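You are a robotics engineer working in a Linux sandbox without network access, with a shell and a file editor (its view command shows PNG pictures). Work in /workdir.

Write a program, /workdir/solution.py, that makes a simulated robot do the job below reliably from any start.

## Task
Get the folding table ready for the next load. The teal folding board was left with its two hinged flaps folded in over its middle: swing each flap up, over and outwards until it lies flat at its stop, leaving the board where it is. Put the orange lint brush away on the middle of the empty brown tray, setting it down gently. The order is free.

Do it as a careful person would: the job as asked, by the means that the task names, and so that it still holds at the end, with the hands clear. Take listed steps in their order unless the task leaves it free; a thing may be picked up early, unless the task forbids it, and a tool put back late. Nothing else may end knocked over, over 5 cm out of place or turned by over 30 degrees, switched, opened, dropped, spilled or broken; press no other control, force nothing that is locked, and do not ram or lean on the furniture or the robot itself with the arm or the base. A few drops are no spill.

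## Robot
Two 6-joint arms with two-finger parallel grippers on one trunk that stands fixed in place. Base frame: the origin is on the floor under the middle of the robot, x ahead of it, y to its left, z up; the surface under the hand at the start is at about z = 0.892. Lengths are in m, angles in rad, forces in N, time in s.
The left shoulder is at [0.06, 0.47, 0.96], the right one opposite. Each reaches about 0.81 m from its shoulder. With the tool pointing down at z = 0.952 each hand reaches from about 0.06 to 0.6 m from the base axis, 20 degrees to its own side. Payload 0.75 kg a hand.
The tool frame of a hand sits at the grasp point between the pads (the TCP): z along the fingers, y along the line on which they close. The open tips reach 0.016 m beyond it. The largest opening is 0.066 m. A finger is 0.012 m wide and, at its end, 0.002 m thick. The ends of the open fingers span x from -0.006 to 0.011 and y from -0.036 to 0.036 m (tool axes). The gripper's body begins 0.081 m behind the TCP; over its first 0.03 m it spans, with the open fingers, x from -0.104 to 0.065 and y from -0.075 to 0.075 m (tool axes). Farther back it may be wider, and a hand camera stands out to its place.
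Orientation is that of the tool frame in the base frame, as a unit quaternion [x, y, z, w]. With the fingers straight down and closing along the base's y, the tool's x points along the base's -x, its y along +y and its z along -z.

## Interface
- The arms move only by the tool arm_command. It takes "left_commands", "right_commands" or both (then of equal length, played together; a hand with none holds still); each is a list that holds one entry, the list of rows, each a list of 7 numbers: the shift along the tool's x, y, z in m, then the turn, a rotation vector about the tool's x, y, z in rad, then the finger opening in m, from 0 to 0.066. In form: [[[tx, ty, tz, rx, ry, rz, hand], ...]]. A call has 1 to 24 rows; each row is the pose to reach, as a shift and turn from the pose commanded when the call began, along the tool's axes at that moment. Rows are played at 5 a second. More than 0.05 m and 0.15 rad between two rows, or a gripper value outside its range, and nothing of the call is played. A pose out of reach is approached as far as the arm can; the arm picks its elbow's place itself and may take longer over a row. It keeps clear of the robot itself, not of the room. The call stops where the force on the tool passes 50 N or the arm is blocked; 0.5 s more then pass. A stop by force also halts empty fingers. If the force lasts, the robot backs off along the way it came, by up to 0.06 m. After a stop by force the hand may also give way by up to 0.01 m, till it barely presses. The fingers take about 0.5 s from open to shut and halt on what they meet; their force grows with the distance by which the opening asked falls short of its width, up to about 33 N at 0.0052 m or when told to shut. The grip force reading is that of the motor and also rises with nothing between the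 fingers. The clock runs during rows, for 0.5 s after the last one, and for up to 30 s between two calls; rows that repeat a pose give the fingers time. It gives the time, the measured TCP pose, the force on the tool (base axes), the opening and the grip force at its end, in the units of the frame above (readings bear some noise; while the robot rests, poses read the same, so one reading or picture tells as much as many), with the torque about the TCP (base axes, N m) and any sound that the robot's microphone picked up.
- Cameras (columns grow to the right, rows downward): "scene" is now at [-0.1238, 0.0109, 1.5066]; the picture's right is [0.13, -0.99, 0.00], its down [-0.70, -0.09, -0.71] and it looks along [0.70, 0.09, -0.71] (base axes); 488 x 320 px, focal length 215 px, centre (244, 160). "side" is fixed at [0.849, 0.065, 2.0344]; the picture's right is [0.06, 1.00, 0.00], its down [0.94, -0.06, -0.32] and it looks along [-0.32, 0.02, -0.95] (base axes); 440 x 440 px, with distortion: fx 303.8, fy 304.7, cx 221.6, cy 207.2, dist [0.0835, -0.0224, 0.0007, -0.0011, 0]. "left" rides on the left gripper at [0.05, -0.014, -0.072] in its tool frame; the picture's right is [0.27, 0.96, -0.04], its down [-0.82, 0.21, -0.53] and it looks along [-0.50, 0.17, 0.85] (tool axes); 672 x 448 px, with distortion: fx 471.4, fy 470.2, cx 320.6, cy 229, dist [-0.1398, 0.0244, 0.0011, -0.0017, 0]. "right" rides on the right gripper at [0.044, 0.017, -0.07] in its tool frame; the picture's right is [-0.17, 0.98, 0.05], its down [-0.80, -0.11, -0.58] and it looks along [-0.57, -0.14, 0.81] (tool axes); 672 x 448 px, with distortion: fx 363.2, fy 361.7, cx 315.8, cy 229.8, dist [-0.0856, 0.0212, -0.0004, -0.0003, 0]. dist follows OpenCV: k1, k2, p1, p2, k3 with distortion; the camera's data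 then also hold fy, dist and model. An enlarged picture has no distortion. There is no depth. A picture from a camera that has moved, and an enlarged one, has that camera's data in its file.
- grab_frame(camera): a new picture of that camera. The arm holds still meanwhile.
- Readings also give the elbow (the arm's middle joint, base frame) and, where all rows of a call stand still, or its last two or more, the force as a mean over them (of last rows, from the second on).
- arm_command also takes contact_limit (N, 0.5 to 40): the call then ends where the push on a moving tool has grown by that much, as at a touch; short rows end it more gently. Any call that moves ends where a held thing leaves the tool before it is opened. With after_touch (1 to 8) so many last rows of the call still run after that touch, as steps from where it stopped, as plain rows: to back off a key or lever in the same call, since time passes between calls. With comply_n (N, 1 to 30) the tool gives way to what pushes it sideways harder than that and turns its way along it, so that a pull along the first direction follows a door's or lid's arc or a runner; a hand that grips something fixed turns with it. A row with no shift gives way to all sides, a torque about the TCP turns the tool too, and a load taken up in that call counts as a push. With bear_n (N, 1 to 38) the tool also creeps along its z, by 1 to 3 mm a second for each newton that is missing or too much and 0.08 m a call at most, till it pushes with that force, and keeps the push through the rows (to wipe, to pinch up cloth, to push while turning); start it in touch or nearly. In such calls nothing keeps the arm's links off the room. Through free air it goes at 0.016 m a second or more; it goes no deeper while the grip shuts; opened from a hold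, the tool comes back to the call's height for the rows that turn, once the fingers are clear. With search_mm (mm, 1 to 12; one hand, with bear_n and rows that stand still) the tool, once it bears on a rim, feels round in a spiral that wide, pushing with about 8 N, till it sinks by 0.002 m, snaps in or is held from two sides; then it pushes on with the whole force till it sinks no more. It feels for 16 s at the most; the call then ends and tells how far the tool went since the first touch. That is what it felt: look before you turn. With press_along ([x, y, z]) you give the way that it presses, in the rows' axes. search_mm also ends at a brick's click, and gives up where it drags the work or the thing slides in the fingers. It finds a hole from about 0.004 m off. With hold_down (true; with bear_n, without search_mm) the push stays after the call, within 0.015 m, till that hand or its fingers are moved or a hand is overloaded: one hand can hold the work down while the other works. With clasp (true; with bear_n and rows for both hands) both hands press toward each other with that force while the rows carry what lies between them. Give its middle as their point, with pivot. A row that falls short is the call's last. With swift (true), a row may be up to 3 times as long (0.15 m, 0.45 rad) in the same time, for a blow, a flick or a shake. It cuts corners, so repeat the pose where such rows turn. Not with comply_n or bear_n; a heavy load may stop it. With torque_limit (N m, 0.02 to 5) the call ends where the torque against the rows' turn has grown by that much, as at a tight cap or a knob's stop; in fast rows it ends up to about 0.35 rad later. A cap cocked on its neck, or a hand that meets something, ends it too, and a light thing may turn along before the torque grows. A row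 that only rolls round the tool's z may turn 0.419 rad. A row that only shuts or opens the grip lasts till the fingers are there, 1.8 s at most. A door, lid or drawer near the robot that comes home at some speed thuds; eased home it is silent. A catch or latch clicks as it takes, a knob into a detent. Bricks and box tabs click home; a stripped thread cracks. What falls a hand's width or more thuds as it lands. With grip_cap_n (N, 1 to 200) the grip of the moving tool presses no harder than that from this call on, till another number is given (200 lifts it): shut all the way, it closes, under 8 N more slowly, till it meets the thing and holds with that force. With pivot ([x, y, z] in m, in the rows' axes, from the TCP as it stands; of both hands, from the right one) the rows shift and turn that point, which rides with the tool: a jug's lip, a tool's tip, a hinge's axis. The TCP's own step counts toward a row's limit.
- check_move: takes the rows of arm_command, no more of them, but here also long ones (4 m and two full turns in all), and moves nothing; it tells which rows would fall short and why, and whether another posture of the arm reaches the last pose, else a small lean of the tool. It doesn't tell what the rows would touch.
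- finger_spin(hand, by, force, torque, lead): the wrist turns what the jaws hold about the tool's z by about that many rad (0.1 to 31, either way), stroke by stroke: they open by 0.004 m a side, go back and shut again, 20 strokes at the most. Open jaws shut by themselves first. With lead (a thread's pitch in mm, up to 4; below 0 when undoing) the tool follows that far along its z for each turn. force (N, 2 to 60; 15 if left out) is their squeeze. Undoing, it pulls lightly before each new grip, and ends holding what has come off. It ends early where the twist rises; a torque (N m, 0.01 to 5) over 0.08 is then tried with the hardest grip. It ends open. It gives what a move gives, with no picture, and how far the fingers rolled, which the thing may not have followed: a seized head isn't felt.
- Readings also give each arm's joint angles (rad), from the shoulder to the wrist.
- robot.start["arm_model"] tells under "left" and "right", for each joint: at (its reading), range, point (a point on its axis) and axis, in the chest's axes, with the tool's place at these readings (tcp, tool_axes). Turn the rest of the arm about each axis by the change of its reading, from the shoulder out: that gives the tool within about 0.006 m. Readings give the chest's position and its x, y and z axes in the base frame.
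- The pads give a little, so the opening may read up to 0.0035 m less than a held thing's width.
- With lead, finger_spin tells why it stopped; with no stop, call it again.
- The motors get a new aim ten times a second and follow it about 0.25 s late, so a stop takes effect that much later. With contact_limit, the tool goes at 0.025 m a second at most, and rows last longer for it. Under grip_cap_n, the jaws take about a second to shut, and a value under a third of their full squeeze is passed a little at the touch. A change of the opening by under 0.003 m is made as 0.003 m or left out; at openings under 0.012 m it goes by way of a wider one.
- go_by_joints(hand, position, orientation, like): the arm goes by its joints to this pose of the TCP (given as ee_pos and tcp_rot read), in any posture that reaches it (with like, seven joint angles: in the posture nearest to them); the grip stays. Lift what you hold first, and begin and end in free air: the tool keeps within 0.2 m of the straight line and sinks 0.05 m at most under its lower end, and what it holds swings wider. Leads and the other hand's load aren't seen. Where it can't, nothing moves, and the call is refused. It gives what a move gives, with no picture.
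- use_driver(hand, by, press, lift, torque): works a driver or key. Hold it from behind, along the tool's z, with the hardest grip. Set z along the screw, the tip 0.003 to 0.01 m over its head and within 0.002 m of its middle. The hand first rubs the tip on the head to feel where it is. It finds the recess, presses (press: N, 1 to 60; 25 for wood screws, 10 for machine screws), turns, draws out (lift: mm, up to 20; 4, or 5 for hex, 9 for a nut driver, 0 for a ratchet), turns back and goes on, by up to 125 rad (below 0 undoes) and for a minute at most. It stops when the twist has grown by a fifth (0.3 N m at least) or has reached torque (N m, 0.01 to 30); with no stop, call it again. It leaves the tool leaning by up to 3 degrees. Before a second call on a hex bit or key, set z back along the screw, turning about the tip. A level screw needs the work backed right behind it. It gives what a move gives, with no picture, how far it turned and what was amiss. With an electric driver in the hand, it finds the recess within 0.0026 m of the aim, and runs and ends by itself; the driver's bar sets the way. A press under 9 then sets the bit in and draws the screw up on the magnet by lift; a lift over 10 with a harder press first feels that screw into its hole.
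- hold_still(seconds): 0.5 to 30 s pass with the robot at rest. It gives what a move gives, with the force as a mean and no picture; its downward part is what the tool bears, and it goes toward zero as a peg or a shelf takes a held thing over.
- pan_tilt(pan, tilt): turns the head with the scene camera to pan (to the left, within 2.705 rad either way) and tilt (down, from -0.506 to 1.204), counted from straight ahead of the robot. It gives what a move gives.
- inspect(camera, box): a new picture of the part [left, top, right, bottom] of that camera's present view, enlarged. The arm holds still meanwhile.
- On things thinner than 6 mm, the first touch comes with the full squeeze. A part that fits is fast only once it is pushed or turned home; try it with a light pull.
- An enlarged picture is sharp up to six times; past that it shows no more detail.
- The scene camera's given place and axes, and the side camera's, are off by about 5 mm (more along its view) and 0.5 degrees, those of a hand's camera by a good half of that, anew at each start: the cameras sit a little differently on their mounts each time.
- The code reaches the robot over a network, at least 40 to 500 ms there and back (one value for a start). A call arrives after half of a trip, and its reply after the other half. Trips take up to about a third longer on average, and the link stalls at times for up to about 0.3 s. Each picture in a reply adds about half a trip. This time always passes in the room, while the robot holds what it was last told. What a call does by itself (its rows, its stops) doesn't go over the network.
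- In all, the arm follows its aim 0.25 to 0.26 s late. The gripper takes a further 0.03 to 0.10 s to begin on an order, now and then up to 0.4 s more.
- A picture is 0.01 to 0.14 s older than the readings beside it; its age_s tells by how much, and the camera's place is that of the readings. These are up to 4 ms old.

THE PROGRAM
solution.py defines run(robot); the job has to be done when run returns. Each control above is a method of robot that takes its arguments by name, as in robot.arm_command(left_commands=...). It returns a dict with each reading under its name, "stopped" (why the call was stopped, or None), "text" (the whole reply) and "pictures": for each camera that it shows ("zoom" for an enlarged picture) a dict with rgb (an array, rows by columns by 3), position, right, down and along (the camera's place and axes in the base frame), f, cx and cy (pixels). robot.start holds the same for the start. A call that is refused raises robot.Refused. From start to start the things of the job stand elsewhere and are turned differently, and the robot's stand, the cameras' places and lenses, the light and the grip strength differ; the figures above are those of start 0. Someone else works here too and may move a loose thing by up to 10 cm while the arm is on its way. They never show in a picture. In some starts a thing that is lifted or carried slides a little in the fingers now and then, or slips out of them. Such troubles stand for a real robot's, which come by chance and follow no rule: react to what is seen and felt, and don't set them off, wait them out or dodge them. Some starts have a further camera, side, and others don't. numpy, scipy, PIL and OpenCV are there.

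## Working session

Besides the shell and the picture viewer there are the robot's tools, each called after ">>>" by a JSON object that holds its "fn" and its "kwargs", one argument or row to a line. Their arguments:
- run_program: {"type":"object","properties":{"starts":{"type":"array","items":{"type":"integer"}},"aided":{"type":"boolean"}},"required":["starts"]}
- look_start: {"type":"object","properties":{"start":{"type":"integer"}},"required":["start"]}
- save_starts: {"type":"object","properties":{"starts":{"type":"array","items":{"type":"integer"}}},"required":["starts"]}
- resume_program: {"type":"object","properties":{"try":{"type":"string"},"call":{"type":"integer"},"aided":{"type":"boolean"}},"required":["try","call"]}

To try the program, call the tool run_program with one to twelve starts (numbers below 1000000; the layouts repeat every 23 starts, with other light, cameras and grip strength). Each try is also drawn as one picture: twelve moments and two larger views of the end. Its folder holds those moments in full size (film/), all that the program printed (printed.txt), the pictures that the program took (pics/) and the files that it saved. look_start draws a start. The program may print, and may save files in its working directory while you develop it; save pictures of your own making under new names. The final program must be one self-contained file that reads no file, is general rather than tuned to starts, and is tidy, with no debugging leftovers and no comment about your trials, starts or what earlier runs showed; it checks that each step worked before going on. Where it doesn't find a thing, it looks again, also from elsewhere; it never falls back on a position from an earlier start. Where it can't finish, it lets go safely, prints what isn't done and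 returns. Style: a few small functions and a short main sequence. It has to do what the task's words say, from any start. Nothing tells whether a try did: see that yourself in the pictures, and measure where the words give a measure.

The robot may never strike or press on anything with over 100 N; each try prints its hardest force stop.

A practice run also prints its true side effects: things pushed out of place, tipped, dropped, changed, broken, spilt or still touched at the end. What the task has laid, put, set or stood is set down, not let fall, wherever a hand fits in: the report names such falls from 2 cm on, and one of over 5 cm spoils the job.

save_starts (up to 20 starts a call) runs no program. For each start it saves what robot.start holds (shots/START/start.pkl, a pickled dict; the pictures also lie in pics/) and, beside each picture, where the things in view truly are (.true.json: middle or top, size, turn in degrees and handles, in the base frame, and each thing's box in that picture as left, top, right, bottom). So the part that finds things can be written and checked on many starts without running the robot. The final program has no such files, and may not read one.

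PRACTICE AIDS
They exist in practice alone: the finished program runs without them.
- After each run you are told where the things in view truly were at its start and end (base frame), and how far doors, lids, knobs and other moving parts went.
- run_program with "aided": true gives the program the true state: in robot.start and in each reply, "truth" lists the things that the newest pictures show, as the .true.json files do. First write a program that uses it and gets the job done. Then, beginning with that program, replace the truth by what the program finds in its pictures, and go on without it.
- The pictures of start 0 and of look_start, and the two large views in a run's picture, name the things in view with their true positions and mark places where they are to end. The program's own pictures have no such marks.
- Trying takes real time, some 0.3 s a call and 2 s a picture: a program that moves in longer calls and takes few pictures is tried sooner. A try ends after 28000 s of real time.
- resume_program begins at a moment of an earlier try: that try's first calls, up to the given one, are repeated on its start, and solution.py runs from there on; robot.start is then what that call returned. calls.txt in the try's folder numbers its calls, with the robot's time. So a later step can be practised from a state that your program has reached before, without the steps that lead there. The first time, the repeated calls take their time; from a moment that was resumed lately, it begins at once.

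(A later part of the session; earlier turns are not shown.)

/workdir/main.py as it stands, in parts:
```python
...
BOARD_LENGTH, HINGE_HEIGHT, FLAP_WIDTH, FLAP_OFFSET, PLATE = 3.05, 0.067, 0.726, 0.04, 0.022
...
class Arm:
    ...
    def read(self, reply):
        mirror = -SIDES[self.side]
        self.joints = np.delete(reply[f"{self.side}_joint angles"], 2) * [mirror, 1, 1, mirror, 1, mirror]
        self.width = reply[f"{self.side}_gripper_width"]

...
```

```bash
cd /workdir && ls && cat build.sh dev_tail.py lg.sh && sed -n 1,400p main.py
```

```text
__pycache__
an1.py
an2.py
an3.py
an4.py
an5.py
an6.py
an7.py
an8.py
an8b.py
an9.py
build.sh
cal.pkl
dbg.py
dev_tail.py
f1.py
final.py
kin.py
lg.sh
main.py
mont.py
p1_vision.py
p2_motion.py
p3_task.py
pics
probe_cal.py
runs
shots
solution.py
start0
summ.py
t_plan.py
truth.py
v
vis.py
#!/bin/sh
cd /workdir
if [ "$1" = final ]; then cp main.py solution.py; else cat main.py dev_tail.py > solution.py; fi
python3 -c "import main" && wc -l main.py


# ================================================================ DEV ONLY
import pickle, time, traceback
np.set_printoptions(precision=4, suppress=True, linewidth=200)
LOG = []; LAST = {}; OUT = open('dev.txt', 'w'); _print = print
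def say(*a): _print(*a, file=OUT, flush=True)
def print(*a): say(*a); _print(*a)
class Spy:
    def __init__(s, r): s._r = r; s.start = r.start; s.Refused = r.Refused; s.n = 0; s.seen = {}; s.news = []; LOG.append(('start', {}, r.start)); s.tr(r.start)
    def tr(s, r):
        for t in r.get('truth', []):
            LAST[t['name']] = t
            v = (t['now'], t['pivot'][:2]) if 'flap' in t['name'] else (t['centre'], t.get('yaw'), t.get('tilt')) if t['name'] in ('lint brush', 'amenity tray') else None
            if v and s.seen.get(t['name']) != v: s.seen[t['name']] = v; s.news.append((t['name'].split()[-2], v))
    def __getattr__(s, k):
        def f(**kw):
            r = getattr(s._r, k)(**kw); s.n += 1; LOG.append((k, kw, r)); s.tr(r)
            ex = [l for l in r['text'].split('\n') if not l.startswith(('left', 'right', 'chest', 'head ', 't:'))]
            if k in ('grab_frame', 'inspect'): say('   [%d] %s %s' % (s.n, k, kw['camera']), *s.news); s.news = []
            elif ex or r['stopped']: print('   [%d] t=%s %s' % (s.n, r.get('t'), k), ex)
            return r
        return f
def wrap(obj, name, show):
    old = getattr(obj, name) if obj else globals()[name]
    def new(*a, **k):
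        try: out = old(*a, **k)
        except Failed as e:
            if name == 'match': say('   match failed:', e)
            raise
        show(out, *a, **k); return out
    setattr(obj, name, new) if obj else globals().__setitem__(name, new)
def th(t): return '%s %s yaw %.1f size %.4f' % (t.name, t.place, np.degrees(t.yaw), t.size) + (' flaps %.1f %.1f' % tuple(np.degrees([t.left, t.right])) if t.name == 'board' else '')
FIT = []
wrap(None, 'fit', lambda o, *a: FIT.append(o))
def _m(o, v, g, *a, **k):
    b = min(FIT[-10 if g.name == 'board' else -1:], key=lambda e: e[1]); say('   match', th(o), 'cost %.1f share %.2f' % b[1:]); LOG.append(('match', (v.camera, v.place, v.axes, g.__dict__), o.__dict__))
wrap(None, 'match', _m)
wrap(None, 'plan_grasp', lambda o, b, g, *a: say('PLAN grasp', g.name, g.place, '%.2f' % o[0], o[1], o[2].as_euler('ZXY')))
PL = []
wrap(None, 'plan_swing', lambda o, w, s, f, st, fl, ins: o[0] < 1000 and PL.append('%s%+d/%d/%d:%.1f' % (s[0], fl, np.degrees(st[-1][0]), ins * 1e3, o[0])))
def _cs(o, w, f):
    d = o[2].apply(UP)[[0, -1]]; say('PLAN swing', f, *PL, '->', o[0].side, len(o[1]), 'yaw', np.degrees(np.arctan2(d[:, 1], d[:, 0])).round(), 'dip', np.degrees(np.arcsin(-d[:, 2])).round()); PL.clear()
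wrap(None, 'choose_swing', _cs)
def _cal(o, w):
    say('CAL', th(w.known['board']), 'cost %.1f share %.2f' % FIT[-1][1:], {k: (e * 1e3).round(1) for k, e in w.errors.items()}); LOG.append(('cal', w.errors, w.known['board'].__dict__))
wrap(None, 'calibrate', _cal)
def _f(o, arm, goals, pace, openings=None, free=True):
    g = np.array(goals)[-1]; p = tool_poses(arm.side, g + arm.offsets)[0][0]; r = [e for e in LOG if e[0] == 'arm_command'][-1][2]
    say('   [%d] t=%.0f %s %s err %s w %.4f F %s' % (arm.robot.n, r['t'], arm.side[0], p.round(3), ((arm.pose()[0] - p) * 1e3).round(1), arm.width, np.round(r[arm.side + '_wrist_force'])), *arm.robot.news); arm.robot.news = []
    LOG.append(('follow', dict(side=arm.side, goal=g, joints=arm.joints, command=arm.command.copy(), ways=arm.ways, trim=arm.trim, stopped=not free), None))
wrap(Arm, 'follow', _f)
_run = run
def run(robot):
    try: _run(Spy(robot))
    except Exception: print(traceback.format_exc())
    pickle.dump(LOG, open('log.pkl', 'wb'))
#!/bin/sh
sed -e 's/  */ /g' -e 's/\[ /[/g' -e "s/[,']//g" /workdir/runs/$1/dev.txt | grep -v "\] grab_frame scene$\|\] inspect scene$" | cut -c1-260
"""Puts the lint brush on the middle of the tray and opens both flaps of the folding board.

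Things are found by fitting their shapes to coloured outlines in the pictures. The board, seen by the
head and by both hands, gives the table's height and the errors of the joints and cameras. A flap is
led over between the half-open fingers and slides off the lower finger onto the table.
"""
import itertools
from dataclasses import dataclass, replace

import cv2
import numpy as np
from scipy.optimize import least_squares
from scipy.spatial import ConvexHull
from scipy.spatial.distance import cdist
from scipy.spatial.transform import Rotation

UP = np.array([0.0, 0.0, 1.0])
SIDES = {"left": 1, "right": -1}

# The arm (m, rad). Joints: waist, shoulder, elbow, forearm roll, wrist bend, tool roll.
SHOULDER, REST = np.array([0.06, 0.47, 0.96]), np.array([0.0, -0.33, 1.45, 0.0, 2.0, 0.0])
UPPER_ARM, FOREARM, HAND, CRANK = 0.3059, 0.3, 0.1998, 0.196
JOINT_LOW, JOINT_HIGH = np.array([[-2.0, -1.7, 0.52, -2.6, 0.28, -2.9], [2.0, 1.19, 2.9, 2.6, 2.1, 2.9]])
# Likely errors: of each camera's place, then of the head camera's direction or of the arm's joint readings.
ARM_DOUBT = [0.0, 0.0, 0.0, 0.01, 0.005, 0.005, 0.035, 0.035, 0.045]
DOUBTS = {"scene": [0.006] * 3 + [0.01] * 3, "left": ARM_DOUBT, "right": ARM_DOUBT}

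# The gripper, in tool axes (m).
OPEN, TIP = 0.066, 0.016
FINGER = np.array([[x, y, TIP] for x in (-0.003, 0.0067) for y in (0.033, 0.035)]
                  + [[x, y, -0.03] for x in (-0.0175, 0.0165) for y in (0.0365, 0.0536)])
BODY = np.array([[x, y, z] for x in (-0.022, 0.022) for y in np.linspace(-0.075, 0.075, 7) for z in (-0.081, -0.11)]
                + [[x, y, z] for x, z in ((-0.104, -0.081), (-0.06, -0.081), (-0.11, -0.13), (0.065, -0.06),
                                          (0.065, -0.11), (-0.04, -0.2), (0.04, -0.2)) for y in (-0.035, 0, 0.035)])

# The board, in units of the distance between its hinges.
BOARD_LENGTH, HINGE_HEIGHT, FLAP_WIDTH, FLAP_OFFSET, PLATE = 3.05, 0.067, 0.726, 0.04, 0.022
# Flap angles (rad) count from flat and open; at BALANCED a flap's weight is over its hinge.
FLAT, BALANCED, FOLDED = np.radians([5.0, 97.0, 160.0])

# The brush and the tray, in units of their lengths.
BRUSH_WIDTH, BRISTLES, GRIP_HEIGHT, BRUSH_HEIGHT = 0.367, 0.11, 0.205, 0.3
TRAY_WIDTH, TRAY_FLOOR, TRAY_HEIGHT = 0.65, 0.02, 0.07

# Handling (m): the way in along the fingers, the height of a carry, and how near the middle the brush must end.
HOVER, LIFT, CENTRED = 0.06, 0.035, 0.012
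# How far the fingers reach past a flap's edge, and the room they leave it while leading it and while going on.
OVERLAP, PLAY, WIDE_PLAY = 0.022, 0.014, 0.026
IMPOSSIBLE = 1000.0


class Failed(Exception):
    """A step did not work out."""


# ---------------------------------------------------------------- shapes

def heading(yaw):
    return np.array([np.cos(yaw), np.sin(yaw), 0.0])


def grid(*values):
    return np.array(list(itertools.product(*values)), float)


def rounded_box(width, bottom, top, radius):
    signs = grid(*[(-1, 1)] * 3)
    core = signs * (np.array([1, width, top - bottom]) / 2 - radius) + UP * (top + bottom) / 2
    bulge = grid(*[(0, 1)] * 3)[1:]
    bulge *= radius / np.linalg.norm(bulge, axis=1, keepdims=True)
    return (core[:, None] + signs[:, None] * bulge).reshape(-1, 3)


def board_shape(left, right):
    plate = grid((0, BOARD_LENGTH), (0.021, FLAP_WIDTH), (-PLATE / 2, PLATE / 2)) - FLAP_OFFSET * UP
    flaps = [(Rotation.from_rotvec([angle, 0, 0]).apply(plate) + [0, 0.5, HINGE_HEIGHT]) * [1, sign, 1]
             for sign, angle in ((1, left), (-1, right))]
    return [grid((0, BOARD_LENGTH), (-0.475, 0.475), (0.0, 0.033))] + flaps


SHAPES = {"brush": [rounded_box(BRUSH_WIDTH, BRISTLES, BRUSH_HEIGHT, 0.06)],
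          "tray": [rounded_box(TRAY_WIDTH, 0.0, TRAY_HEIGHT, 0.02)]}
USUAL_SIZE = {"board": 0.165, "brush": 0.12, "tray": 0.2}
FOOTPRINT = {"board": 4.5, "brush": 0.5, "tray": 0.68}


@dataclass(frozen=True)
class Thing:
    """A thing on the table. Its place is under its middle; the board's is under its near end."""
    name: str
    place: np.ndarray
    yaw: float
    size: float
    left: float = FOLDED
    right: float = FOLDED - 0.33

    def changed(self, by):
        return Thing(self.name, self.place + by[:3], *(by[3:] + [self.yaw, self.size, self.left, self.right]))

    def at_height(self, height, eye):
        """The thing that looks the same from the eye but stands at that height."""
        scale = (height - eye[2]) / (self.place[2] - eye[2])
        return replace(self, place=eye + scale * (self.place - eye), size=scale * self.size)

    def placed(self, points):
        return self.place + self.size * points @ np.array([heading(self.yaw), heading(self.yaw + np.pi / 2), UP])

    def parts(self):
        """Corner points of each convex part, in the base frame."""
        shape = board_shape(self.left, self.right) if self.name == "board" else SHAPES[self.name]
        return [self.placed(part) for part in shape]

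    def apart(self, other):
        return np.linalg.norm((self.place - other.place)[:2])


def shoulder(side):
    return SHOULDER * [1, SIDES[side], 1]


def tool_poses(side, joints):
    waist, lift, elbow, *wrist = np.atleast_2d(joints).T[:6]
    upper_arm, forearm = (Rotation.from_euler("ZY", np.c_[waist, lift + bend]) for bend in (CRANK, elbow))
    turns = forearm * Rotation.from_euler("ZYZ", np.transpose(wrist))
    links = upper_arm.apply(UPPER_ARM * UP) + forearm.apply(FOREARM * UP) + turns.apply(HAND * UP)
    return shoulder(side) + links, turns


def postures(side, places, turns):
    x, y, z = np.atleast_2d(places - turns.apply(HAND * UP) - shoulder(side)).T
    stretch = (x * x + y * y + z * z - UPPER_ARM ** 2 - FOREARM ** 2) / (2 * UPPER_ARM * FOREARM)
    waist, bend = np.arctan2(y, x), np.arccos(np.clip(stretch, -1, 1))
    lean = np.arctan2(np.hypot(x, y), z) - np.arctan2(FOREARM * np.sin(bend), UPPER_ARM + FOREARM * np.cos(bend))
    wrist = Rotation.from_euler("ZY", np.c_[waist, lean + bend]).inv() * turns
    return np.c_[waist, lean - CRANK, bend + CRANK, wrist.as_euler("ZYZ")]


# ---------------------------------------------------------------- seeing

def white_of(picture):
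    paleness = picture["rgb"].min(axis=2)
    return np.median(picture["rgb"][paleness >= np.percentile(paleness, 85)], axis=0)


class View:
    """A picture, balanced on the white of the table top, with its camera and, for a hand's, the arm's joints."""

    def __init__(self, camera, picture, white, joints):
        self.camera, self.joints, self.focal = camera, joints, picture["f"]
        self.given = np.array(picture["position"]), np.array([picture["right"], picture["down"], picture["along"]]).T
        self.place, self.axes = self.given
        self.lens = np.array([[self.focal, 0, picture["cx"] - 0.5],
                              [0, picture.get("fy", self.focal), picture["cy"] - 0.5], [0, 0, 1]])
        self.distortion = np.array(picture.get("dist", np.zeros(5)), float)
        self.image = cv2.GaussianBlur(np.float32(picture["rgb"] / white), (0, 0), 0.8)
        hue, saturation, value = cv2.split(cv2.cvtColor(self.image, cv2.COLOR_RGB2HSV))
        warm = (abs(hue - 28) < 22) & (saturation > 0.2) & (value > 0.22)
        vivid = value * (1 + saturation) > 1.19
        teal = (abs(hue - 186) < 24) & (saturation > 0.3) & (value > 0.15)
        near_teal = cv2.dilate(np.uint8(teal), np.ones((3, 3), np.uint8)) > 0
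        self.masks = {"board": teal, "brush": warm & vivid, "tray": warm & ~vivid & (value < 0.85),
                      "robot": (value < 0.3) & (value * saturation < 0.11),
                      "litter": (self.image.min(axis=2) < 0.7) & ~near_teal}

    def correct(self, error):
        """Puts the camera where it really is, given its errors as listed in DOUBTS."""
        place, axes = self.given
        if self.camera == "scene":
            self.place, turn = place + error[:3], Rotation.from_rotvec(error[3:])
        else:
            (read, real), turns = tool_poses(self.camera, [self.joints, self.joints + error[3:]])
            turn = turns[1] * turns[0].inv()
            self.place = real + turn.apply(place - read) + turns[1].apply(error[:3])
        self.axes = turn.as_matrix() @ axes
        return self

    def pixels(self, points):
        local = (points - self.place) @ self.axes @ self.lens.T
        return local[..., :2] / local[..., 2:]

    def rays(self, pixels):
        """Image-plane coordinates of pixels, free of the lens."""
        return cv2.undistortPoints(np.float64(pixels).reshape(-1, 1, 2), self.lens, self.distortion)[:, 0]

    def on_plane(self, pixels, height):
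        ways = np.c_[self.rays(pixels), np.ones(len(pixels))] @ self.axes.T
        return self.place + ways * (height - self.place[2]) / np.minimum(ways[:, 2:], -0.05)

    def frame_around(self, thing):
        pixels = self.pixels(np.vstack(thing.parts()))
        corners = np.clip([pixels.min(axis=0) - 12, pixels.max(axis=0) + 12], 0, self.image.shape[1::-1])
        return corners.astype(int).ravel().tolist()

    def litter(self, points):
        """For rows of points: 1 where the picture shows anything but bare table or the board, else 0."""
        return cv2.remap(np.float32(self.masks["litter"]), np.float32(self.pixels(points)), None, cv2.INTER_LINEAR)

    def blobs(self, name):
        mask = cv2.morphologyEx(np.uint8(self.masks[name]), cv2.MORPH_OPEN, np.ones((3, 3), np.uint8))
        contours = cv2.findContours(mask, cv2.RETR_EXTERNAL, cv2.CHAIN_APPROX_NONE)[0]
        return [contour[:, 0] for contour in contours if len(contour) >= 20]

    def outline(self, name, blobs, most=400):
        """Rays through the blobs' edges, leaving out where something hides the thing or the picture ends."""
        if not blobs:
            raise Failed(f"the {name} is not where it was expected")
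        pixels = np.vstack(blobs)
        along = np.vstack([np.roll(blob, -3, 0) - np.roll(blob, 3, 0) for blob in blobs])
        outward = along[:, ::-1] * [-1, 1] / (np.linalg.norm(along, axis=1, keepdims=True) + 1e-9)

        def sample(layer, offsets, beyond):
            at = np.float32(pixels[:, None] + outward[:, None] * np.array(offsets)[:, None])
            return cv2.remap(np.float32(layer), at, None, cv2.INTER_LINEAR, borderValue=beyond)

        free = sample(self.masks["robot"] | self.masks["brush"] | self.masks[name], [3, 4, 5], 1).max(axis=1) < 0.5
        colours = sample(self.image, np.linspace(-2, 3, 11), 0)
        contrast = np.einsum("nkc,nc->nk", colours - colours[:, -1:], colours[:, 0] - colours[:, -1])
        inside = np.clip(contrast / (contrast[:, :1] + 1e-9), 0, 1).sum(axis=1, keepdims=True)
        edge = (pixels + outward * (inside / 2 - 2.25))[free]
        if len(edge) < 15:
            raise Failed(f"the {name} is hidden")
        return self.rays(edge[::1 + len(edge) // most])

    def misses(self, parts, rays):
        """By how many pixels each ray passes outside the parts' silhouette."""
        distances = []
        for part in parts:
            local = (part - self.place) @ self.axes
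            flat = local[:, :2] / np.maximum(local[:, 2:], 0.005)
            hull = flat[cv2.convexHull(np.float32(flat), returnPoints=False)[:, 0]]
            edges = np.roll(hull, -1, 0) - hull
            normals = edges[:, ::-1] * [1, -1] / (np.linalg.norm(edges, axis=1, keepdims=True) + 1e-12)
            distances.append((rays @ normals.T - (hull * normals).sum(axis=1)).max(axis=1))
        return self.focal * np.min(distances, axis=0)


def fit(misses, spread):
    """The change, likely within spread, that best removes the misses; its cost; the share that then fits."""
    spread = np.array(spread, float)
    basis = np.diag(spread)[:, spread > 0]

    def residuals(x, tolerance):
        miss = misses(basis @ x) / tolerance
        return np.r_[np.sign(miss) * np.sqrt(0.4 * np.log1p(miss ** 2)), x]

    x = np.zeros(basis.shape[1])
    for tolerance in (20, 6, 2):
        result = least_squares(residuals, x, args=(tolerance,), max_nfev=25, ftol=1e-4)
        x = result.x
    return basis @ x, result.cost, np.mean(abs(misses(basis @ x)) < 3)


def detect(view, name, table):
    """Rough guesses at a thing: the patches of its colour within the arms' range, the nearest to its size first."""
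    size, found = USUAL_SIZE[name], []
    for blob in view.blobs(name):
        patch = np.float32(view.on_plane(blob, table + 0.02)[:, :2])
        oddness = abs(np.log(1e-6 + cv2.contourArea(cv2.convexHull(patch)) / (FOOTPRINT[name] * size ** 2)))
        if oddness < 0.95 and 0.1 < patch[:, 0].min() < 0.75 and abs(patch[:, 1]).min() < 1.1:
            middle, (length, width), degrees = cv2.minAreaRect(patch)
            yaw = (np.radians(degrees) + (length > width) * np.pi / 2) % np.pi - np.pi / 2
            place = np.array([*middle, table]) - (name == "board") * heading(yaw) * max(length, width) / 2
            found.append((oddness, Thing(name, place, yaw, size)))
    return [thing for _, thing in sorted(found, key=lambda entry: entry[0])]


def outline_near(view, thing):
    """The outline of the larger patches of the thing's colour that lie mostly where it is expected."""
    slack = view.focal * (0.05 / np.linalg.norm(thing.place - view.place) + 0.1 * (thing.name == "board"))
    blobs = [blob for blob in view.blobs(thing.name) if np.median(view.misses(thing.parts(), view.rays(blob))) < slack]
    return view.outline(thing.name, [blob for blob in blobs if len(blob) > 0.25 * max(map(len, blobs))])


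def match(view, guess):
    """The thing near the guess that explains its outline in the picture best."""
    rays, guesses, flap_spread = outline_near(view, guess), [guess], 0.1 * (guess.name == "board")
    if guess.name == "board":
        guesses += [replace(guess, left=left, right=right) for left, right in grid(*[(0, BALANCED, 2.6)] * 2)]
    spread = [0.05, 0.05, 0, 0.3, 0.01, flap_spread, flap_spread]
    fits = [(*fit(lambda by: view.misses(start.changed(by).parts(), rays), spread), start) for start in guesses]
    change, _, share, start = min(fits, key=lambda entry: entry[1])
    thing = start.changed(change)
    if share < 0.6 or not 0.78 < thing.size / USUAL_SIZE[thing.name] < 1.25:
        raise Failed(f"nothing in view has the shape of the {guess.name}")
    return thing


def camera_slip(views):
    """How far a hand's camera sits off its given place, judged by the open fingers in its pictures."""
    outlines = []
    for view in views:
        (place,), turns = tool_poses(view.camera, view.joints)
        fingers = [place + turns[0].apply(FINGER * [1, sign, 1]) for sign in (1, -1)]
        rays = view.outline("robot", view.blobs("robot"), most=4000)
        near_tips = cdist(rays, view.rays(view.pixels(np.array(fingers)[:, 0]))).min(axis=1) < 0.3
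        outlines.append((view, turns[0], fingers, rays[near_tips & (abs(view.misses(fingers, rays)) < 50)]))
    return fit(lambda slip: np.hstack([view.misses(fingers - turn.apply(slip), rays)
                                       for view, turn, fingers, rays in outlines]), [0.003] * 3)[0]


# ---------------------------------------------------------------- planning

def tightness(margin, ample):
    """A cost that is 0 for an ample margin, 1 for none, and prohibitive beyond."""
    return np.maximum(1 - margin / ample, 0) ** 2 + IMPOSSIBLE * (margin < 0)


def strain(side, places, turns):
    joints = postures(side, places, turns)
    return tightness(np.minimum(joints - JOINT_LOW, JOINT_HIGH - joints), 0.3).sum(axis=1)


def carried(points, places, turns):
    """Where points of the tool lie at each of the poses."""
    return np.atleast_2d(places)[:, None] + points @ turns.as_matrix().transpose(0, 2, 1)


def finger_points(openings):
    closed_by = np.reshape(np.maximum(OPEN - openings, 0), (-1, 1, 1)) * [0, 0.5, 0]
    finger = np.vstack([FINGER, (FINGER[:4] + FINGER[4:]) / 2]) - closed_by
    return np.concatenate([finger, finger * [1, -1, 1]], axis=1)


def clearance(points, parts):
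    faces = [ConvexHull(part).equations for part in parts]
    return np.min([(points @ face[:, :3].T + face[:, 3]).max(axis=2).min(axis=1) for face in faces], axis=0)


def crowding(places, turns, board, others=()):
    """How near the gripper's body comes to the board, to what may stand beside it and to what lies on the table."""
    body = carried(BODY, places, turns)
    beside = [board.placed(grid((0.45, 4), (1.25 * sign, 3 * sign), (0, 0.6))) for sign in (1, -1)]
    above_table = body[..., 2].min(axis=1) - board.place[2] - 0.02
    return 2 * tightness(np.minimum(clearance(body, [*beside, *board.parts(), *others]) - 0.005, above_table), 0.02)


def plan_view(side, board, swivel):
    """A pose from which the hand's camera sees the board's near end past the fingers, swivelled about it."""
    target = board.place + 0.02 * UP
    toward = target - shoulder(side)
    yaw, dip, distance = grid(np.linspace(-1.3, 1.3, 27), np.linspace(0.8, 1.3, 6), np.linspace(0.2, 0.56, 13)).T
    turns = Rotation.from_euler("ZYZ", np.c_[yaw, np.pi / 2 + dip, yaw / 2 + swivel])
    places = target - distance[:, None] * turns.apply([-0.15, 0, 1])
    wanted = 0.7 * np.arctan2(toward[1], toward[0]) + swivel
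    best = np.argmin(strain(side, places, turns) + 5 * distance + (dip - 1.1) ** 2 + 3 * (yaw - wanted) ** 2)
    return places[best], turns[best]


def grasp_cost(side, place, turns, board):
    fingers = carried(finger_points(OPEN), place, turns)
    return (np.max([strain(side, place + way, turns) for way in (0, -turns.apply(HOVER * UP), LIFT * UP)], axis=0)
            + crowding(place, turns, board) + tightness(clearance(fingers, board.parts()) + 0.008, 0.02))


def plan_drop(side, holds, brush, goal, board):
    """For each way to hold the brush: the least cost of setting it down along the goal, and its yaw then."""
    askew = np.tile(np.linspace(-1, 1, 7), 2)
    yaws = goal.yaw + np.repeat([0, np.pi], 7) + askew * (0.45 if goal.name == "tray" else 1.3)
    place = goal.place + GRIP_HEIGHT * brush.size * UP
    costs = [grasp_cost(side, place, Rotation.from_euler("Z", yaw) * holds, board) + 0.5 * off ** 2
             for yaw, off in zip(yaws, askew)]
    return np.min(costs, axis=0), yaws[np.argmin(costs, axis=0)]


def plan_grasp(brush, goal, board):
    """The cost of taking the brush to the goal, the arm for it, and its tool's orientation relative to the brush."""
    end, cant, lean = grid((0, np.pi), np.linspace(-0.15, 0.15, 5), np.linspace(-0.7, 0.7, 15)).T
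    holds, plans = Rotation.from_euler("ZXY", np.c_[end, cant, np.pi + lean]), []
    for side in SIDES:
        costs = (grasp_cost(side, brush.placed(GRIP_HEIGHT * UP), Rotation.from_euler("Z", brush.yaw) * holds, board)
                 + plan_drop(side, holds, brush, goal, board)[0] + 1.5 * lean ** 2 + 40 * cant ** 2)
        plans.append((costs.min(), side, holds[costs.argmin()]))
    return min(plans)


def fork_poses(board, flap, angle, play, aims, flip, inset):
    """For fingers along each of the aims: how they hold a flap near its corner between them, with some play.

    Gives the poses, the openings that this takes, and the shifts that draw the fingers off the flap.
    While the flap passes upright and weighs nothing on them, they go on along its edge by the inset.
    """
    along, outward = heading(board.yaw), SIDES[flap] * heading(board.yaw + np.pi / 2)
    radial, normal = outward * np.cos(angle) + UP * np.sin(angle), UP * np.cos(angle) - outward * np.sin(angle)
    corner = board.place + board.size * (outward / 2 + HINGE_HEIGHT * UP + FLAP_WIDTH * radial - FLAP_OFFSET * normal)
    sine = (aims @ normal)[:, None]
    cosine = np.sqrt(1 + 1e-9 - sine ** 2)
    inward, closing = (aims - sine * normal) / cosine, flip * (normal - sine * aims) / cosine
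    edges, margins = np.array([along, -radial]), np.array([np.interp(angle, (1.2, 1.8), (inset, 0)), 0]) + 0.016
    crossing = inward @ edges.T
    depth = ((margins + 0.007 * abs(crossing[:, ::-1])) / np.maximum(crossing, 0.01)).min(axis=1, keepdims=True)
    entry = corner + margins @ edges - depth * inward
    openings = (play + PLATE * board.size + OVERLAP * abs(sine)) / cosine
    tips = entry + inward * (OVERLAP * cosine + np.minimum(openings, OPEN) * abs(sine) / 2) + normal * OVERLAP * sine / 2
    places, turns = tips - TIP * aims, Rotation.from_matrix(np.dstack([np.cross(closing, aims), closing, aims]))
    lowest = carried(finger_points(openings), places, turns)[..., 2].min(axis=1)
    places[:, 2] += np.maximum(board.place[2] - lowest, 0)
    return places, turns, openings[:, 0], -inward * (OVERLAP * cosine + 0.01)


def plan_swing(work, side, flap, stations, flip, inset):
```

```bash
cd /workdir && sed -n 400,800p main.py
```

```text
def plan_swing(work, side, flap, stations, flip, inset):
    """The least cost of leading a flap through the stations (angle, play), and the fingers' direction at each."""
    board, others = work.known["board"], work.known["brush"].parts() if "brush" in work.known else []
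    aims = Rotation.from_euler("ZY", grid(np.linspace(-1.5, 1.5, 31), np.linspace(0.1, 1.4, 14))).apply([1, 0, 0])
    fixed = [part for part, name in zip(board.parts(), ("middle", *SIDES)) if name != flap]
    totals, before, links = np.zeros(len(aims)), None, []
    for index, (angle, play) in enumerate(stations):
        places, turns, openings, away = fork_poses(board, flap, angle, play, aims, flip, inset)
        joints = postures(side, places, turns)
        if index:
            steps = totals[:, None] + 2 * cdist(before, joints, "sqeuclidean")
            totals, links = steps.min(axis=0), [steps.argmin(axis=0)] + links
        totals += tightness(OPEN - openings, 0.04)
        for at in [places] if 0 < index < len(stations) - 1 else [places, places + away]:
            fingers = carried(finger_points(openings), at, turns)
            in_litter = work.overview.litter(fingers) * (fingers[..., 2] < board.place[2] + 0.025)
            totals += (strain(side, at, turns) + crowding(at, turns, replace(board, **{flap: angle}), others)
                       + tightness(clearance(fingers, fixed + others), 0.012) + 0.3 * in_litter.sum(axis=1))
        if totals.min() >= IMPOSSIBLE:
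            return IMPOSSIBLE, None
        before = joints
    chosen = list(itertools.accumulate(links, lambda later, link: link[later], initial=totals.argmin()))
    return totals.min(), aims[chosen[::-1]]


def choose_swing(work, flap):
    """The arm and the path that lay a flap flat or, where that is too far for one arm, stand it upright."""
    board, plans = work.known["board"], []
    start = getattr(board, flap)
    strokes = [(0, 0), (0, 0.035)] + [(BALANCED - 0.06, 0)] * int(start > BALANCED + 0.25)
    for (end, inset), side, flip in itertools.product(strokes, SIDES, (1, -1)):
        angles = np.linspace(start, end, int((start - end) / 0.18) + 2)
        stations = [(start, WIDE_PLAY)] + [(angle, PLAY) for angle in angles]
        cost, aims = plan_swing(work, side, flap, stations, flip, inset)
        plans.append((cost + 5 * (end > 0), side, stations, aims, flip, inset))
    cost, side, stations, aims, flip, inset = min(plans, key=lambda plan: plan[0])
    if cost >= IMPOSSIBLE or start < 0.3:
        raise Failed(f"no hand gets at the {flap} flap")
    places, turns, openings, aways = zip(*[fork_poses(board, flap, *station, aim[None], flip, inset)
                                           for station, aim in zip(stations, aims)])
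    return work.arms[side], np.vstack(places), Rotation.concatenate(turns), np.hstack(openings), np.vstack(aways)


def bare_spot(work):
    """The emptiest place on the table that both arms reach."""
    spots = grid(np.linspace(0.34, 0.44, 6), np.linspace(-0.04, 0.04, 5), [work.table])
    around = grid(*[np.linspace(-0.065, 0.065, 9)] * 2, [0])
    stretch = cdist(spots, [shoulder(side) for side in SIDES]).max(axis=1)
    return Thing("spot", spots[np.argmin(work.overview.litter(spots[:, None] + around).mean(axis=1) + stretch)], 0, 0)


# ---------------------------------------------------------------- the robot

class Arm:
    """One arm, moved to real poses in spite of its joints' offsets and lag."""

    def __init__(self, robot, side):
        self.robot, self.side, self.offsets = robot, side, np.zeros(6)
        self.read(robot.start)
        self.command, self.ways, self.trim = np.r_[self.joints, OPEN], np.zeros(6), np.zeros(6)
        self.resting = False

    def read(self, reply):
        mirror = -SIDES[self.side]
        self.joints = np.delete(reply[f"{self.side}_joint angles"], 2) * [mirror, 1, 1, mirror, 1, mirror]
        self.width = reply[f"{self.side}_gripper_width"]

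    def pose(self):
        places, turns = tool_poses(self.side, self.joints + self.offsets)
        return places[0], turns[0]

    def postures(self, places, turns):
        return np.clip(postures(self.side, places, turns), JOINT_LOW - 0.03, JOINT_HIGH + 0.02) - self.offsets

    def lag(self, joints):
        """How far each joint stays behind its command, by weight and friction, after turning the way it last did."""
        places, turns = tool_poses(self.side, joints)
        lever = np.linalg.norm((places - turns.apply(HAND / 2 * UP) - shoulder(self.side))[0, :2])
        weight = np.array([0, 0.003 - 0.053 * lever, -0.006, 0, -0.002, 0])
        friction = np.array([0.003, 0.004 + 0.028 * lever, 0.0075, 0.0035, 0.004, 0.004])
        return weight + friction * self.ways

    def play(self, commands):
        """Plays rows of joint angles and an opening."""
        self.resting = False
        for rows in np.array_split(commands, (len(commands) + 23) // 24):
            places, turns = tool_poses(self.side, np.vstack([self.command, rows]))
            back = turns[0].inv()
            moves = np.c_[back.apply(places[1:] - places[0]), (back * turns[1:]).as_rotvec(), rows[:, 6].clip(0, OPEN)]
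            reply = self.robot.arm_command(**{f"{self.side}_commands": [moves.tolist()]})
            self.read(reply)
            self.command = rows[-1]
            if reply["stopped"] or "out of reach" in reply["text"]:
                self.command[:6] = self.joints
                raise Failed(f"the {self.side} arm fell short ({reply['stopped'] or 'out of reach'})")

    def follow(self, goals, pace, openings=None, free=True):
        """Goes through postures at a pace (m per row). In free air, it learns from where it comes to rest."""
        commands, before = [self.command], self.joints
        openings = np.broadcast_to(self.command[6] if openings is None else openings, len(goals))
        for goal, opening in zip(goals, openings):
            self.ways = np.clip(self.ways + (goal - before) / 0.003, -1, 1)
            for joints, grip, stride in ((before, commands[-1][6], 0.03), (goal, opening, pace)):
                command = np.r_[joints + self.lag(joints) + self.trim, grip]
                start, end = tool_poses(self.side, [commands[-1], command])[0]
                rows = max(np.linalg.norm(end - start) / stride, abs(command - commands[-1]).sum() / 0.13,
                           abs(grip - commands[-1][6]) / stride)
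                if rows > 0.2 or joints is goal:
                    commands += list(np.linspace(commands[-1], command, int(rows) + 2)[1:])
            before = goal
        self.play(np.array(commands[1:]))
        if free:
            self.trim = np.clip(self.command[:6] - self.joints - self.lag(self.joints), -0.02, 0.02)

    def move(self, place, turn, pace=0.02, opening=None, within=0.02):
        """Goes to a pose along a straight line through free air, and creeps on till it is there."""
        for _ in range(3):
            start = self.pose()[0]
            shares = np.linspace(0, 1, int(np.linalg.norm(place - start) / 0.08) + 2)[1:, None]
            between = self.joints + self.offsets + shares * (self.postures(place, turn) - self.joints)
            self.follow(self.postures(start + shares * (place - start), tool_poses(self.side, between)[1]), pace, opening)
            if np.linalg.norm(self.pose()[0] - place) < within:
                break

    def feel_toward(self, place, turn, step):
        """Goes toward a place in steps until the tool stays behind, as at a touch; gives the way that is left."""
        start = self.pose()[0]
        length = np.linalg.norm(place - start)
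        for goal in np.linspace(start, place, int(length / step) + 2)[1:]:
            self.follow(self.postures(goal, turn), step / 2, free=False)
            behind, left = (np.array([goal, place]) - self.pose()[0]) @ (place - start) / length
            if behind > 0.002 + 0.15 * left:
                break
        return left

    def grip(self, opening):
        self.play(np.tile(np.r_[self.command[:6], opening], (3, 1)))

    def rest(self):
        """Backs off along the fingers, opens them, rises and goes out of the way."""
        if self.resting:
            return
        place, turn = self.pose()
        backed = self.postures(place - turn.apply(HOVER * UP), turn)[0]
        self.follow([backed, backed + [0, -0.3, 0.17, 0, 0, 0]], 0.02, [self.command[6], OPEN])
        places, turns = tool_poses(self.side, REST)
        self.read(self.robot.go_by_joints(hand=self.side, position=places[0].tolist(),
                                          orientation=turns[0].as_quat().tolist(), like=np.insert(REST, 2, 0).tolist()))
        self.command, self.ways, self.trim = np.r_[REST, OPEN], np.zeros(6), np.zeros(6)
        self.resting = True


class Workplace:
    """The robot with what it has seen of the table."""

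    def __init__(self, robot):
        self.robot, self.known, self.overview = robot, {}, None
        self.arms = {side: Arm(robot, side) for side in SIDES}
        self.errors = {camera: np.zeros(len(doubt)) for camera, doubt in DOUBTS.items()}
        self.whites = {camera: white_of(robot.start["pictures"][camera]) for camera in DOUBTS}
        self.table = min(arm.pose()[0][2] for arm in self.arms.values()) - 0.22

    def view(self, camera, frame=None):
        reply = self.robot.inspect(camera=camera, box=frame) if frame else self.robot.grab_frame(camera=camera)
        (picture,) = reply["pictures"].values()
        if not frame and white_of(picture).min() > 0.75 * self.whites[camera].min():
            self.whites[camera] = white_of(picture)
        joints = self.arms[camera].joints if camera in SIDES else None
        return View(camera, picture, self.whites[camera], joints).correct(self.errors[camera])

    def outlooks(self, first):
        """Views to search in: of a given hand, of the head as it stands and turned elsewhere, of both hands."""
        if first:
            yield self.view(first)
        for pan in (None, 0.55, -0.55, 0.0):
            if pan is not None:
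                self.robot.pan_tilt(pan=pan, tilt=0.75)
            self.overview = self.view("scene")
            yield self.overview
        yield from map(self.view, SIDES)

    def find(self, name, hand=None):
        """Searches for a thing and measures it, in an enlarged picture if the head has seen it."""
        for view in self.outlooks(hand):
            for guess in filter(None, [self.known.get(name), *detect(view, name, self.table)]):
                try:
                    thing = match(view, guess)
                    if view.camera == "scene":
                        thing = match(self.view("scene", view.frame_around(thing)), thing)
                except Failed:
                    continue
                self.known[name] = thing
                return thing
        raise Failed(f"the {name} is nowhere to be seen")

    def confirm(self, name, arm, slack):
        """Looks at a thing again as the hand gets to it."""
        expected, seen = self.known[name], self.find(name, arm.side)
        if seen.apart(expected) > slack or abs(seen.yaw - expected.yaw) > 0.15:
            raise Failed(f"the {name} is no longer where it was")
        return seen


# ---------------------------------------------------------------- the job

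def calibrate(work):
    """Finds the table's height and the errors of cameras and joints that make all views of the board agree."""
    board = work.find("board")
    views, slips = [work.view("scene", work.overview.frame_around(board))], {"scene": np.zeros(3)}
    for side, arm in work.arms.items():
        for swivel in (-0.55, 0, 0.55):
            arm.move(*plan_view(side, board, swivel), pace=0.03)
            views.append(work.view(side))
        slips[side] = camera_slip(views[-3:])
        arm.rest()
    outlines = [outline_near(view, board) for view in views]

    def unpack(change):
        errors = dict(zip(DOUBTS, np.split(change[7:], [6, 15])))
        return board.changed(change[:7]), {name: np.r_[by[:3] + slips[name], by[3:]] for name, by in errors.items()}

    def misses(change):
        thing, errors = unpack(change)
        parts = thing.parts()
        return np.hstack([view.correct(errors[view.camera]).misses(parts, rays) for view, rays in zip(views, outlines)])

    change, _, share = fit(misses, np.hstack([[0.05, 0.05, 0.05, 0.05, 0.02, 0.1, 0.1], *DOUBTS.values()]))
    if share < 0.7:
        raise Failed("the views of the board do not agree")
    work.known["board"], work.errors = unpack(change)
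    work.table = work.known["board"].place[2]
    for side, arm in work.arms.items():
        arm.offsets = work.errors[side][3:]
    return True


def holds_brush(arm, brush):
    return abs(arm.width - BRUSH_WIDTH * brush.size) < 0.008


def take_brush(work, arm, hold):
    """Checks the brush from just above and grips it by its long sides."""
    brush = work.known["brush"]
    turn = Rotation.from_euler("Z", brush.yaw) * hold
    above = brush.placed(GRIP_HEIGHT * UP) - turn.apply(HOVER * UP)
    arm.move(above + 0.08 * UP, turn, pace=0.03, within=0.1)
    arm.move(above, turn)
    brush = work.confirm("brush", arm, slack=0.02)
    centre, turn = brush.placed(GRIP_HEIGHT * UP), Rotation.from_euler("Z", brush.yaw) * hold
    arm.move(centre - turn.apply(0.04 * UP), turn, pace=0.008, within=0.003)
    if arm.feel_toward(centre, turn, step=0.01) > 0.008:
        raise Failed("the fingers did not get down beside the brush")
    arm.grip(0)
    if not holds_brush(arm, brush):
        arm.grip(OPEN)
        raise Failed("the grip missed the brush")


def carry_over(work, arm, hold, goal):
    """Lifts the brush and takes it to just above the goal, keeping off the board."""
    board, brush = work.known["board"], work.known["brush"]
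    (cost,), (yaw,) = plan_drop(arm.side, Rotation.concatenate([hold]), brush, goal, board)
    if cost >= IMPOSSIBLE:
        raise Failed(f"the {goal.name} is out of reach")
    place, turn = arm.pose()
    place[2] = work.table + GRIP_HEIGHT * brush.size + LIFT
    arm.move(place, turn, pace=0.008, within=0.008)
    too_near = (place - board.place) @ heading(board.yaw) + 0.8 * brush.size
    if too_near > 0:
        arm.move(place - too_near * heading(board.yaw), turn, pace=0.01)
    arm.move(np.r_[goal.place[:2], place[2]], Rotation.from_euler("Z", yaw) * hold, pace=0.015, within=0.003)


def set_down(work, arm):
    """Lowers the brush until it bears on what is under it, then lets go."""
    place, turn = arm.pose()
    place[2] = work.table + GRIP_HEIGHT * work.known["brush"].size - 0.006
    arm.feel_toward(place, turn, step=0.004)
    arm.grip(OPEN)


def put_brush_away(work):
    """Tells whether the brush lies on the middle of the tray; if not, takes it there or to the other arm."""
    tray, brush = work.find("tray"), work.find("brush")
    floor = work.table + TRAY_FLOOR * tray.size * (brush.apart(tray) < tray.size / 3)
    work.known["brush"] = brush = brush.at_height(floor, work.overview.place)
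    if brush.apart(tray) < CENTRED:
        return True
    for goal in (tray, bare_spot(work)):
        cost, side, hold = plan_grasp(brush, goal, work.known["board"])
        if cost < IMPOSSIBLE:
            break
    else:
        raise Failed("the brush is out of reach")
    arm = work.arms[side]
    take_brush(work, arm, hold)
    try:
        carry_over(work, arm, hold, goal)
        if goal is tray and work.find("tray").apart(tray) > 0.006:
            carry_over(work, arm, hold, work.known["tray"])
    finally:
        if holds_brush(arm, brush):
            set_down(work, arm)
    return False


def swing(work, flap):
    """Slips the fingers over a flap's edge, leads it round its hinge and draws them off again."""
    arm, places, turns, openings, aways = choose_swing(work, flap)
    before = places[0] + aways[0]
    above = before - turns[0].apply(HOVER * UP) + 0.02 * UP
    arm.move(above + 0.05 * UP, turns[0], pace=0.03, within=0.1)
    arm.move(above, turns[0])
    work.confirm("board", arm, slack=0.008)
    arm.move(before, turns[0], pace=0.01, opening=openings[0], within=0.003)
    arm.move(places[0], turns[0], pace=0.005)
    path = arm.postures(places, turns)
    for index in range(1, len(path), 4):
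        part = slice(index, index + 4)
        arm.follow(path[part], 0.008, openings[part], free=part.stop < len(path) - 1)
    arm.follow(arm.postures(places[-1] + aways[-1], turns[-1]), 0.002, free=False)


def open_flaps(work):
    """Tells whether both flaps lie flat; if not, swings the uppermost one on."""
    board = work.find("board")
    raised = [flap for flap in SIDES if getattr(board, flap) > FLAT]
    if raised:
        swing(work, min(raised, key=lambda flap: getattr(board, flap)))
    return not raised


def clear_hands(work):
    for arm in work.arms.values():
        arm.rest()
    return True


def complete(work, step, rounds):
    """Repeats a step, each time from clear hands, until it finds its work done."""
    for _ in range(rounds):
        try:
            if clear_hands(work) and step(work):
                return True
        except (Failed, work.robot.Refused) as trouble:
            print(f"Trouble: {trouble}.")
    return False


def run(robot):
    work = Workplace(robot)
    flaps_flat = brush_away = False
    if complete(work, calibrate, 3):
        complete(work, put_brush_away, 8)
        flaps_flat = complete(work, open_flaps, 8)
        brush_away = complete(work, put_brush_away, 4)
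    complete(work, clear_hands, 3)
    if not flaps_flat:
        print("Not done: the flaps of the folding board do not both lie flat.")
    if not brush_away:
        print("Not done: the lint brush is not on the middle of the tray.")
```

```bash
cd /workdir && python3 - <<'E'
s=open('main.py').read()
s=s.replace("= 3.05, 0.067, 0.726, 0.04, 0.022","= 3.04, 0.067, 0.729, 0.044, 0.02")
s=s.replace("(0.021, FLAP_WIDTH)","(0.026, FLAP_WIDTH)")
s=s.replace("(-0.475, 0.475), (0.0, 0.033)","(-0.473, 0.473), (0.004, 0.037)")
s=s.replace("0.01, 0.005, 0.005, 0.035, 0.035, 0.045]","0.01, 0.006, 0.005, 0.035, 0.035, 0.045]")
open('main.py','w').write(s)
E
./build.sh
```

```text
760 main.py
```

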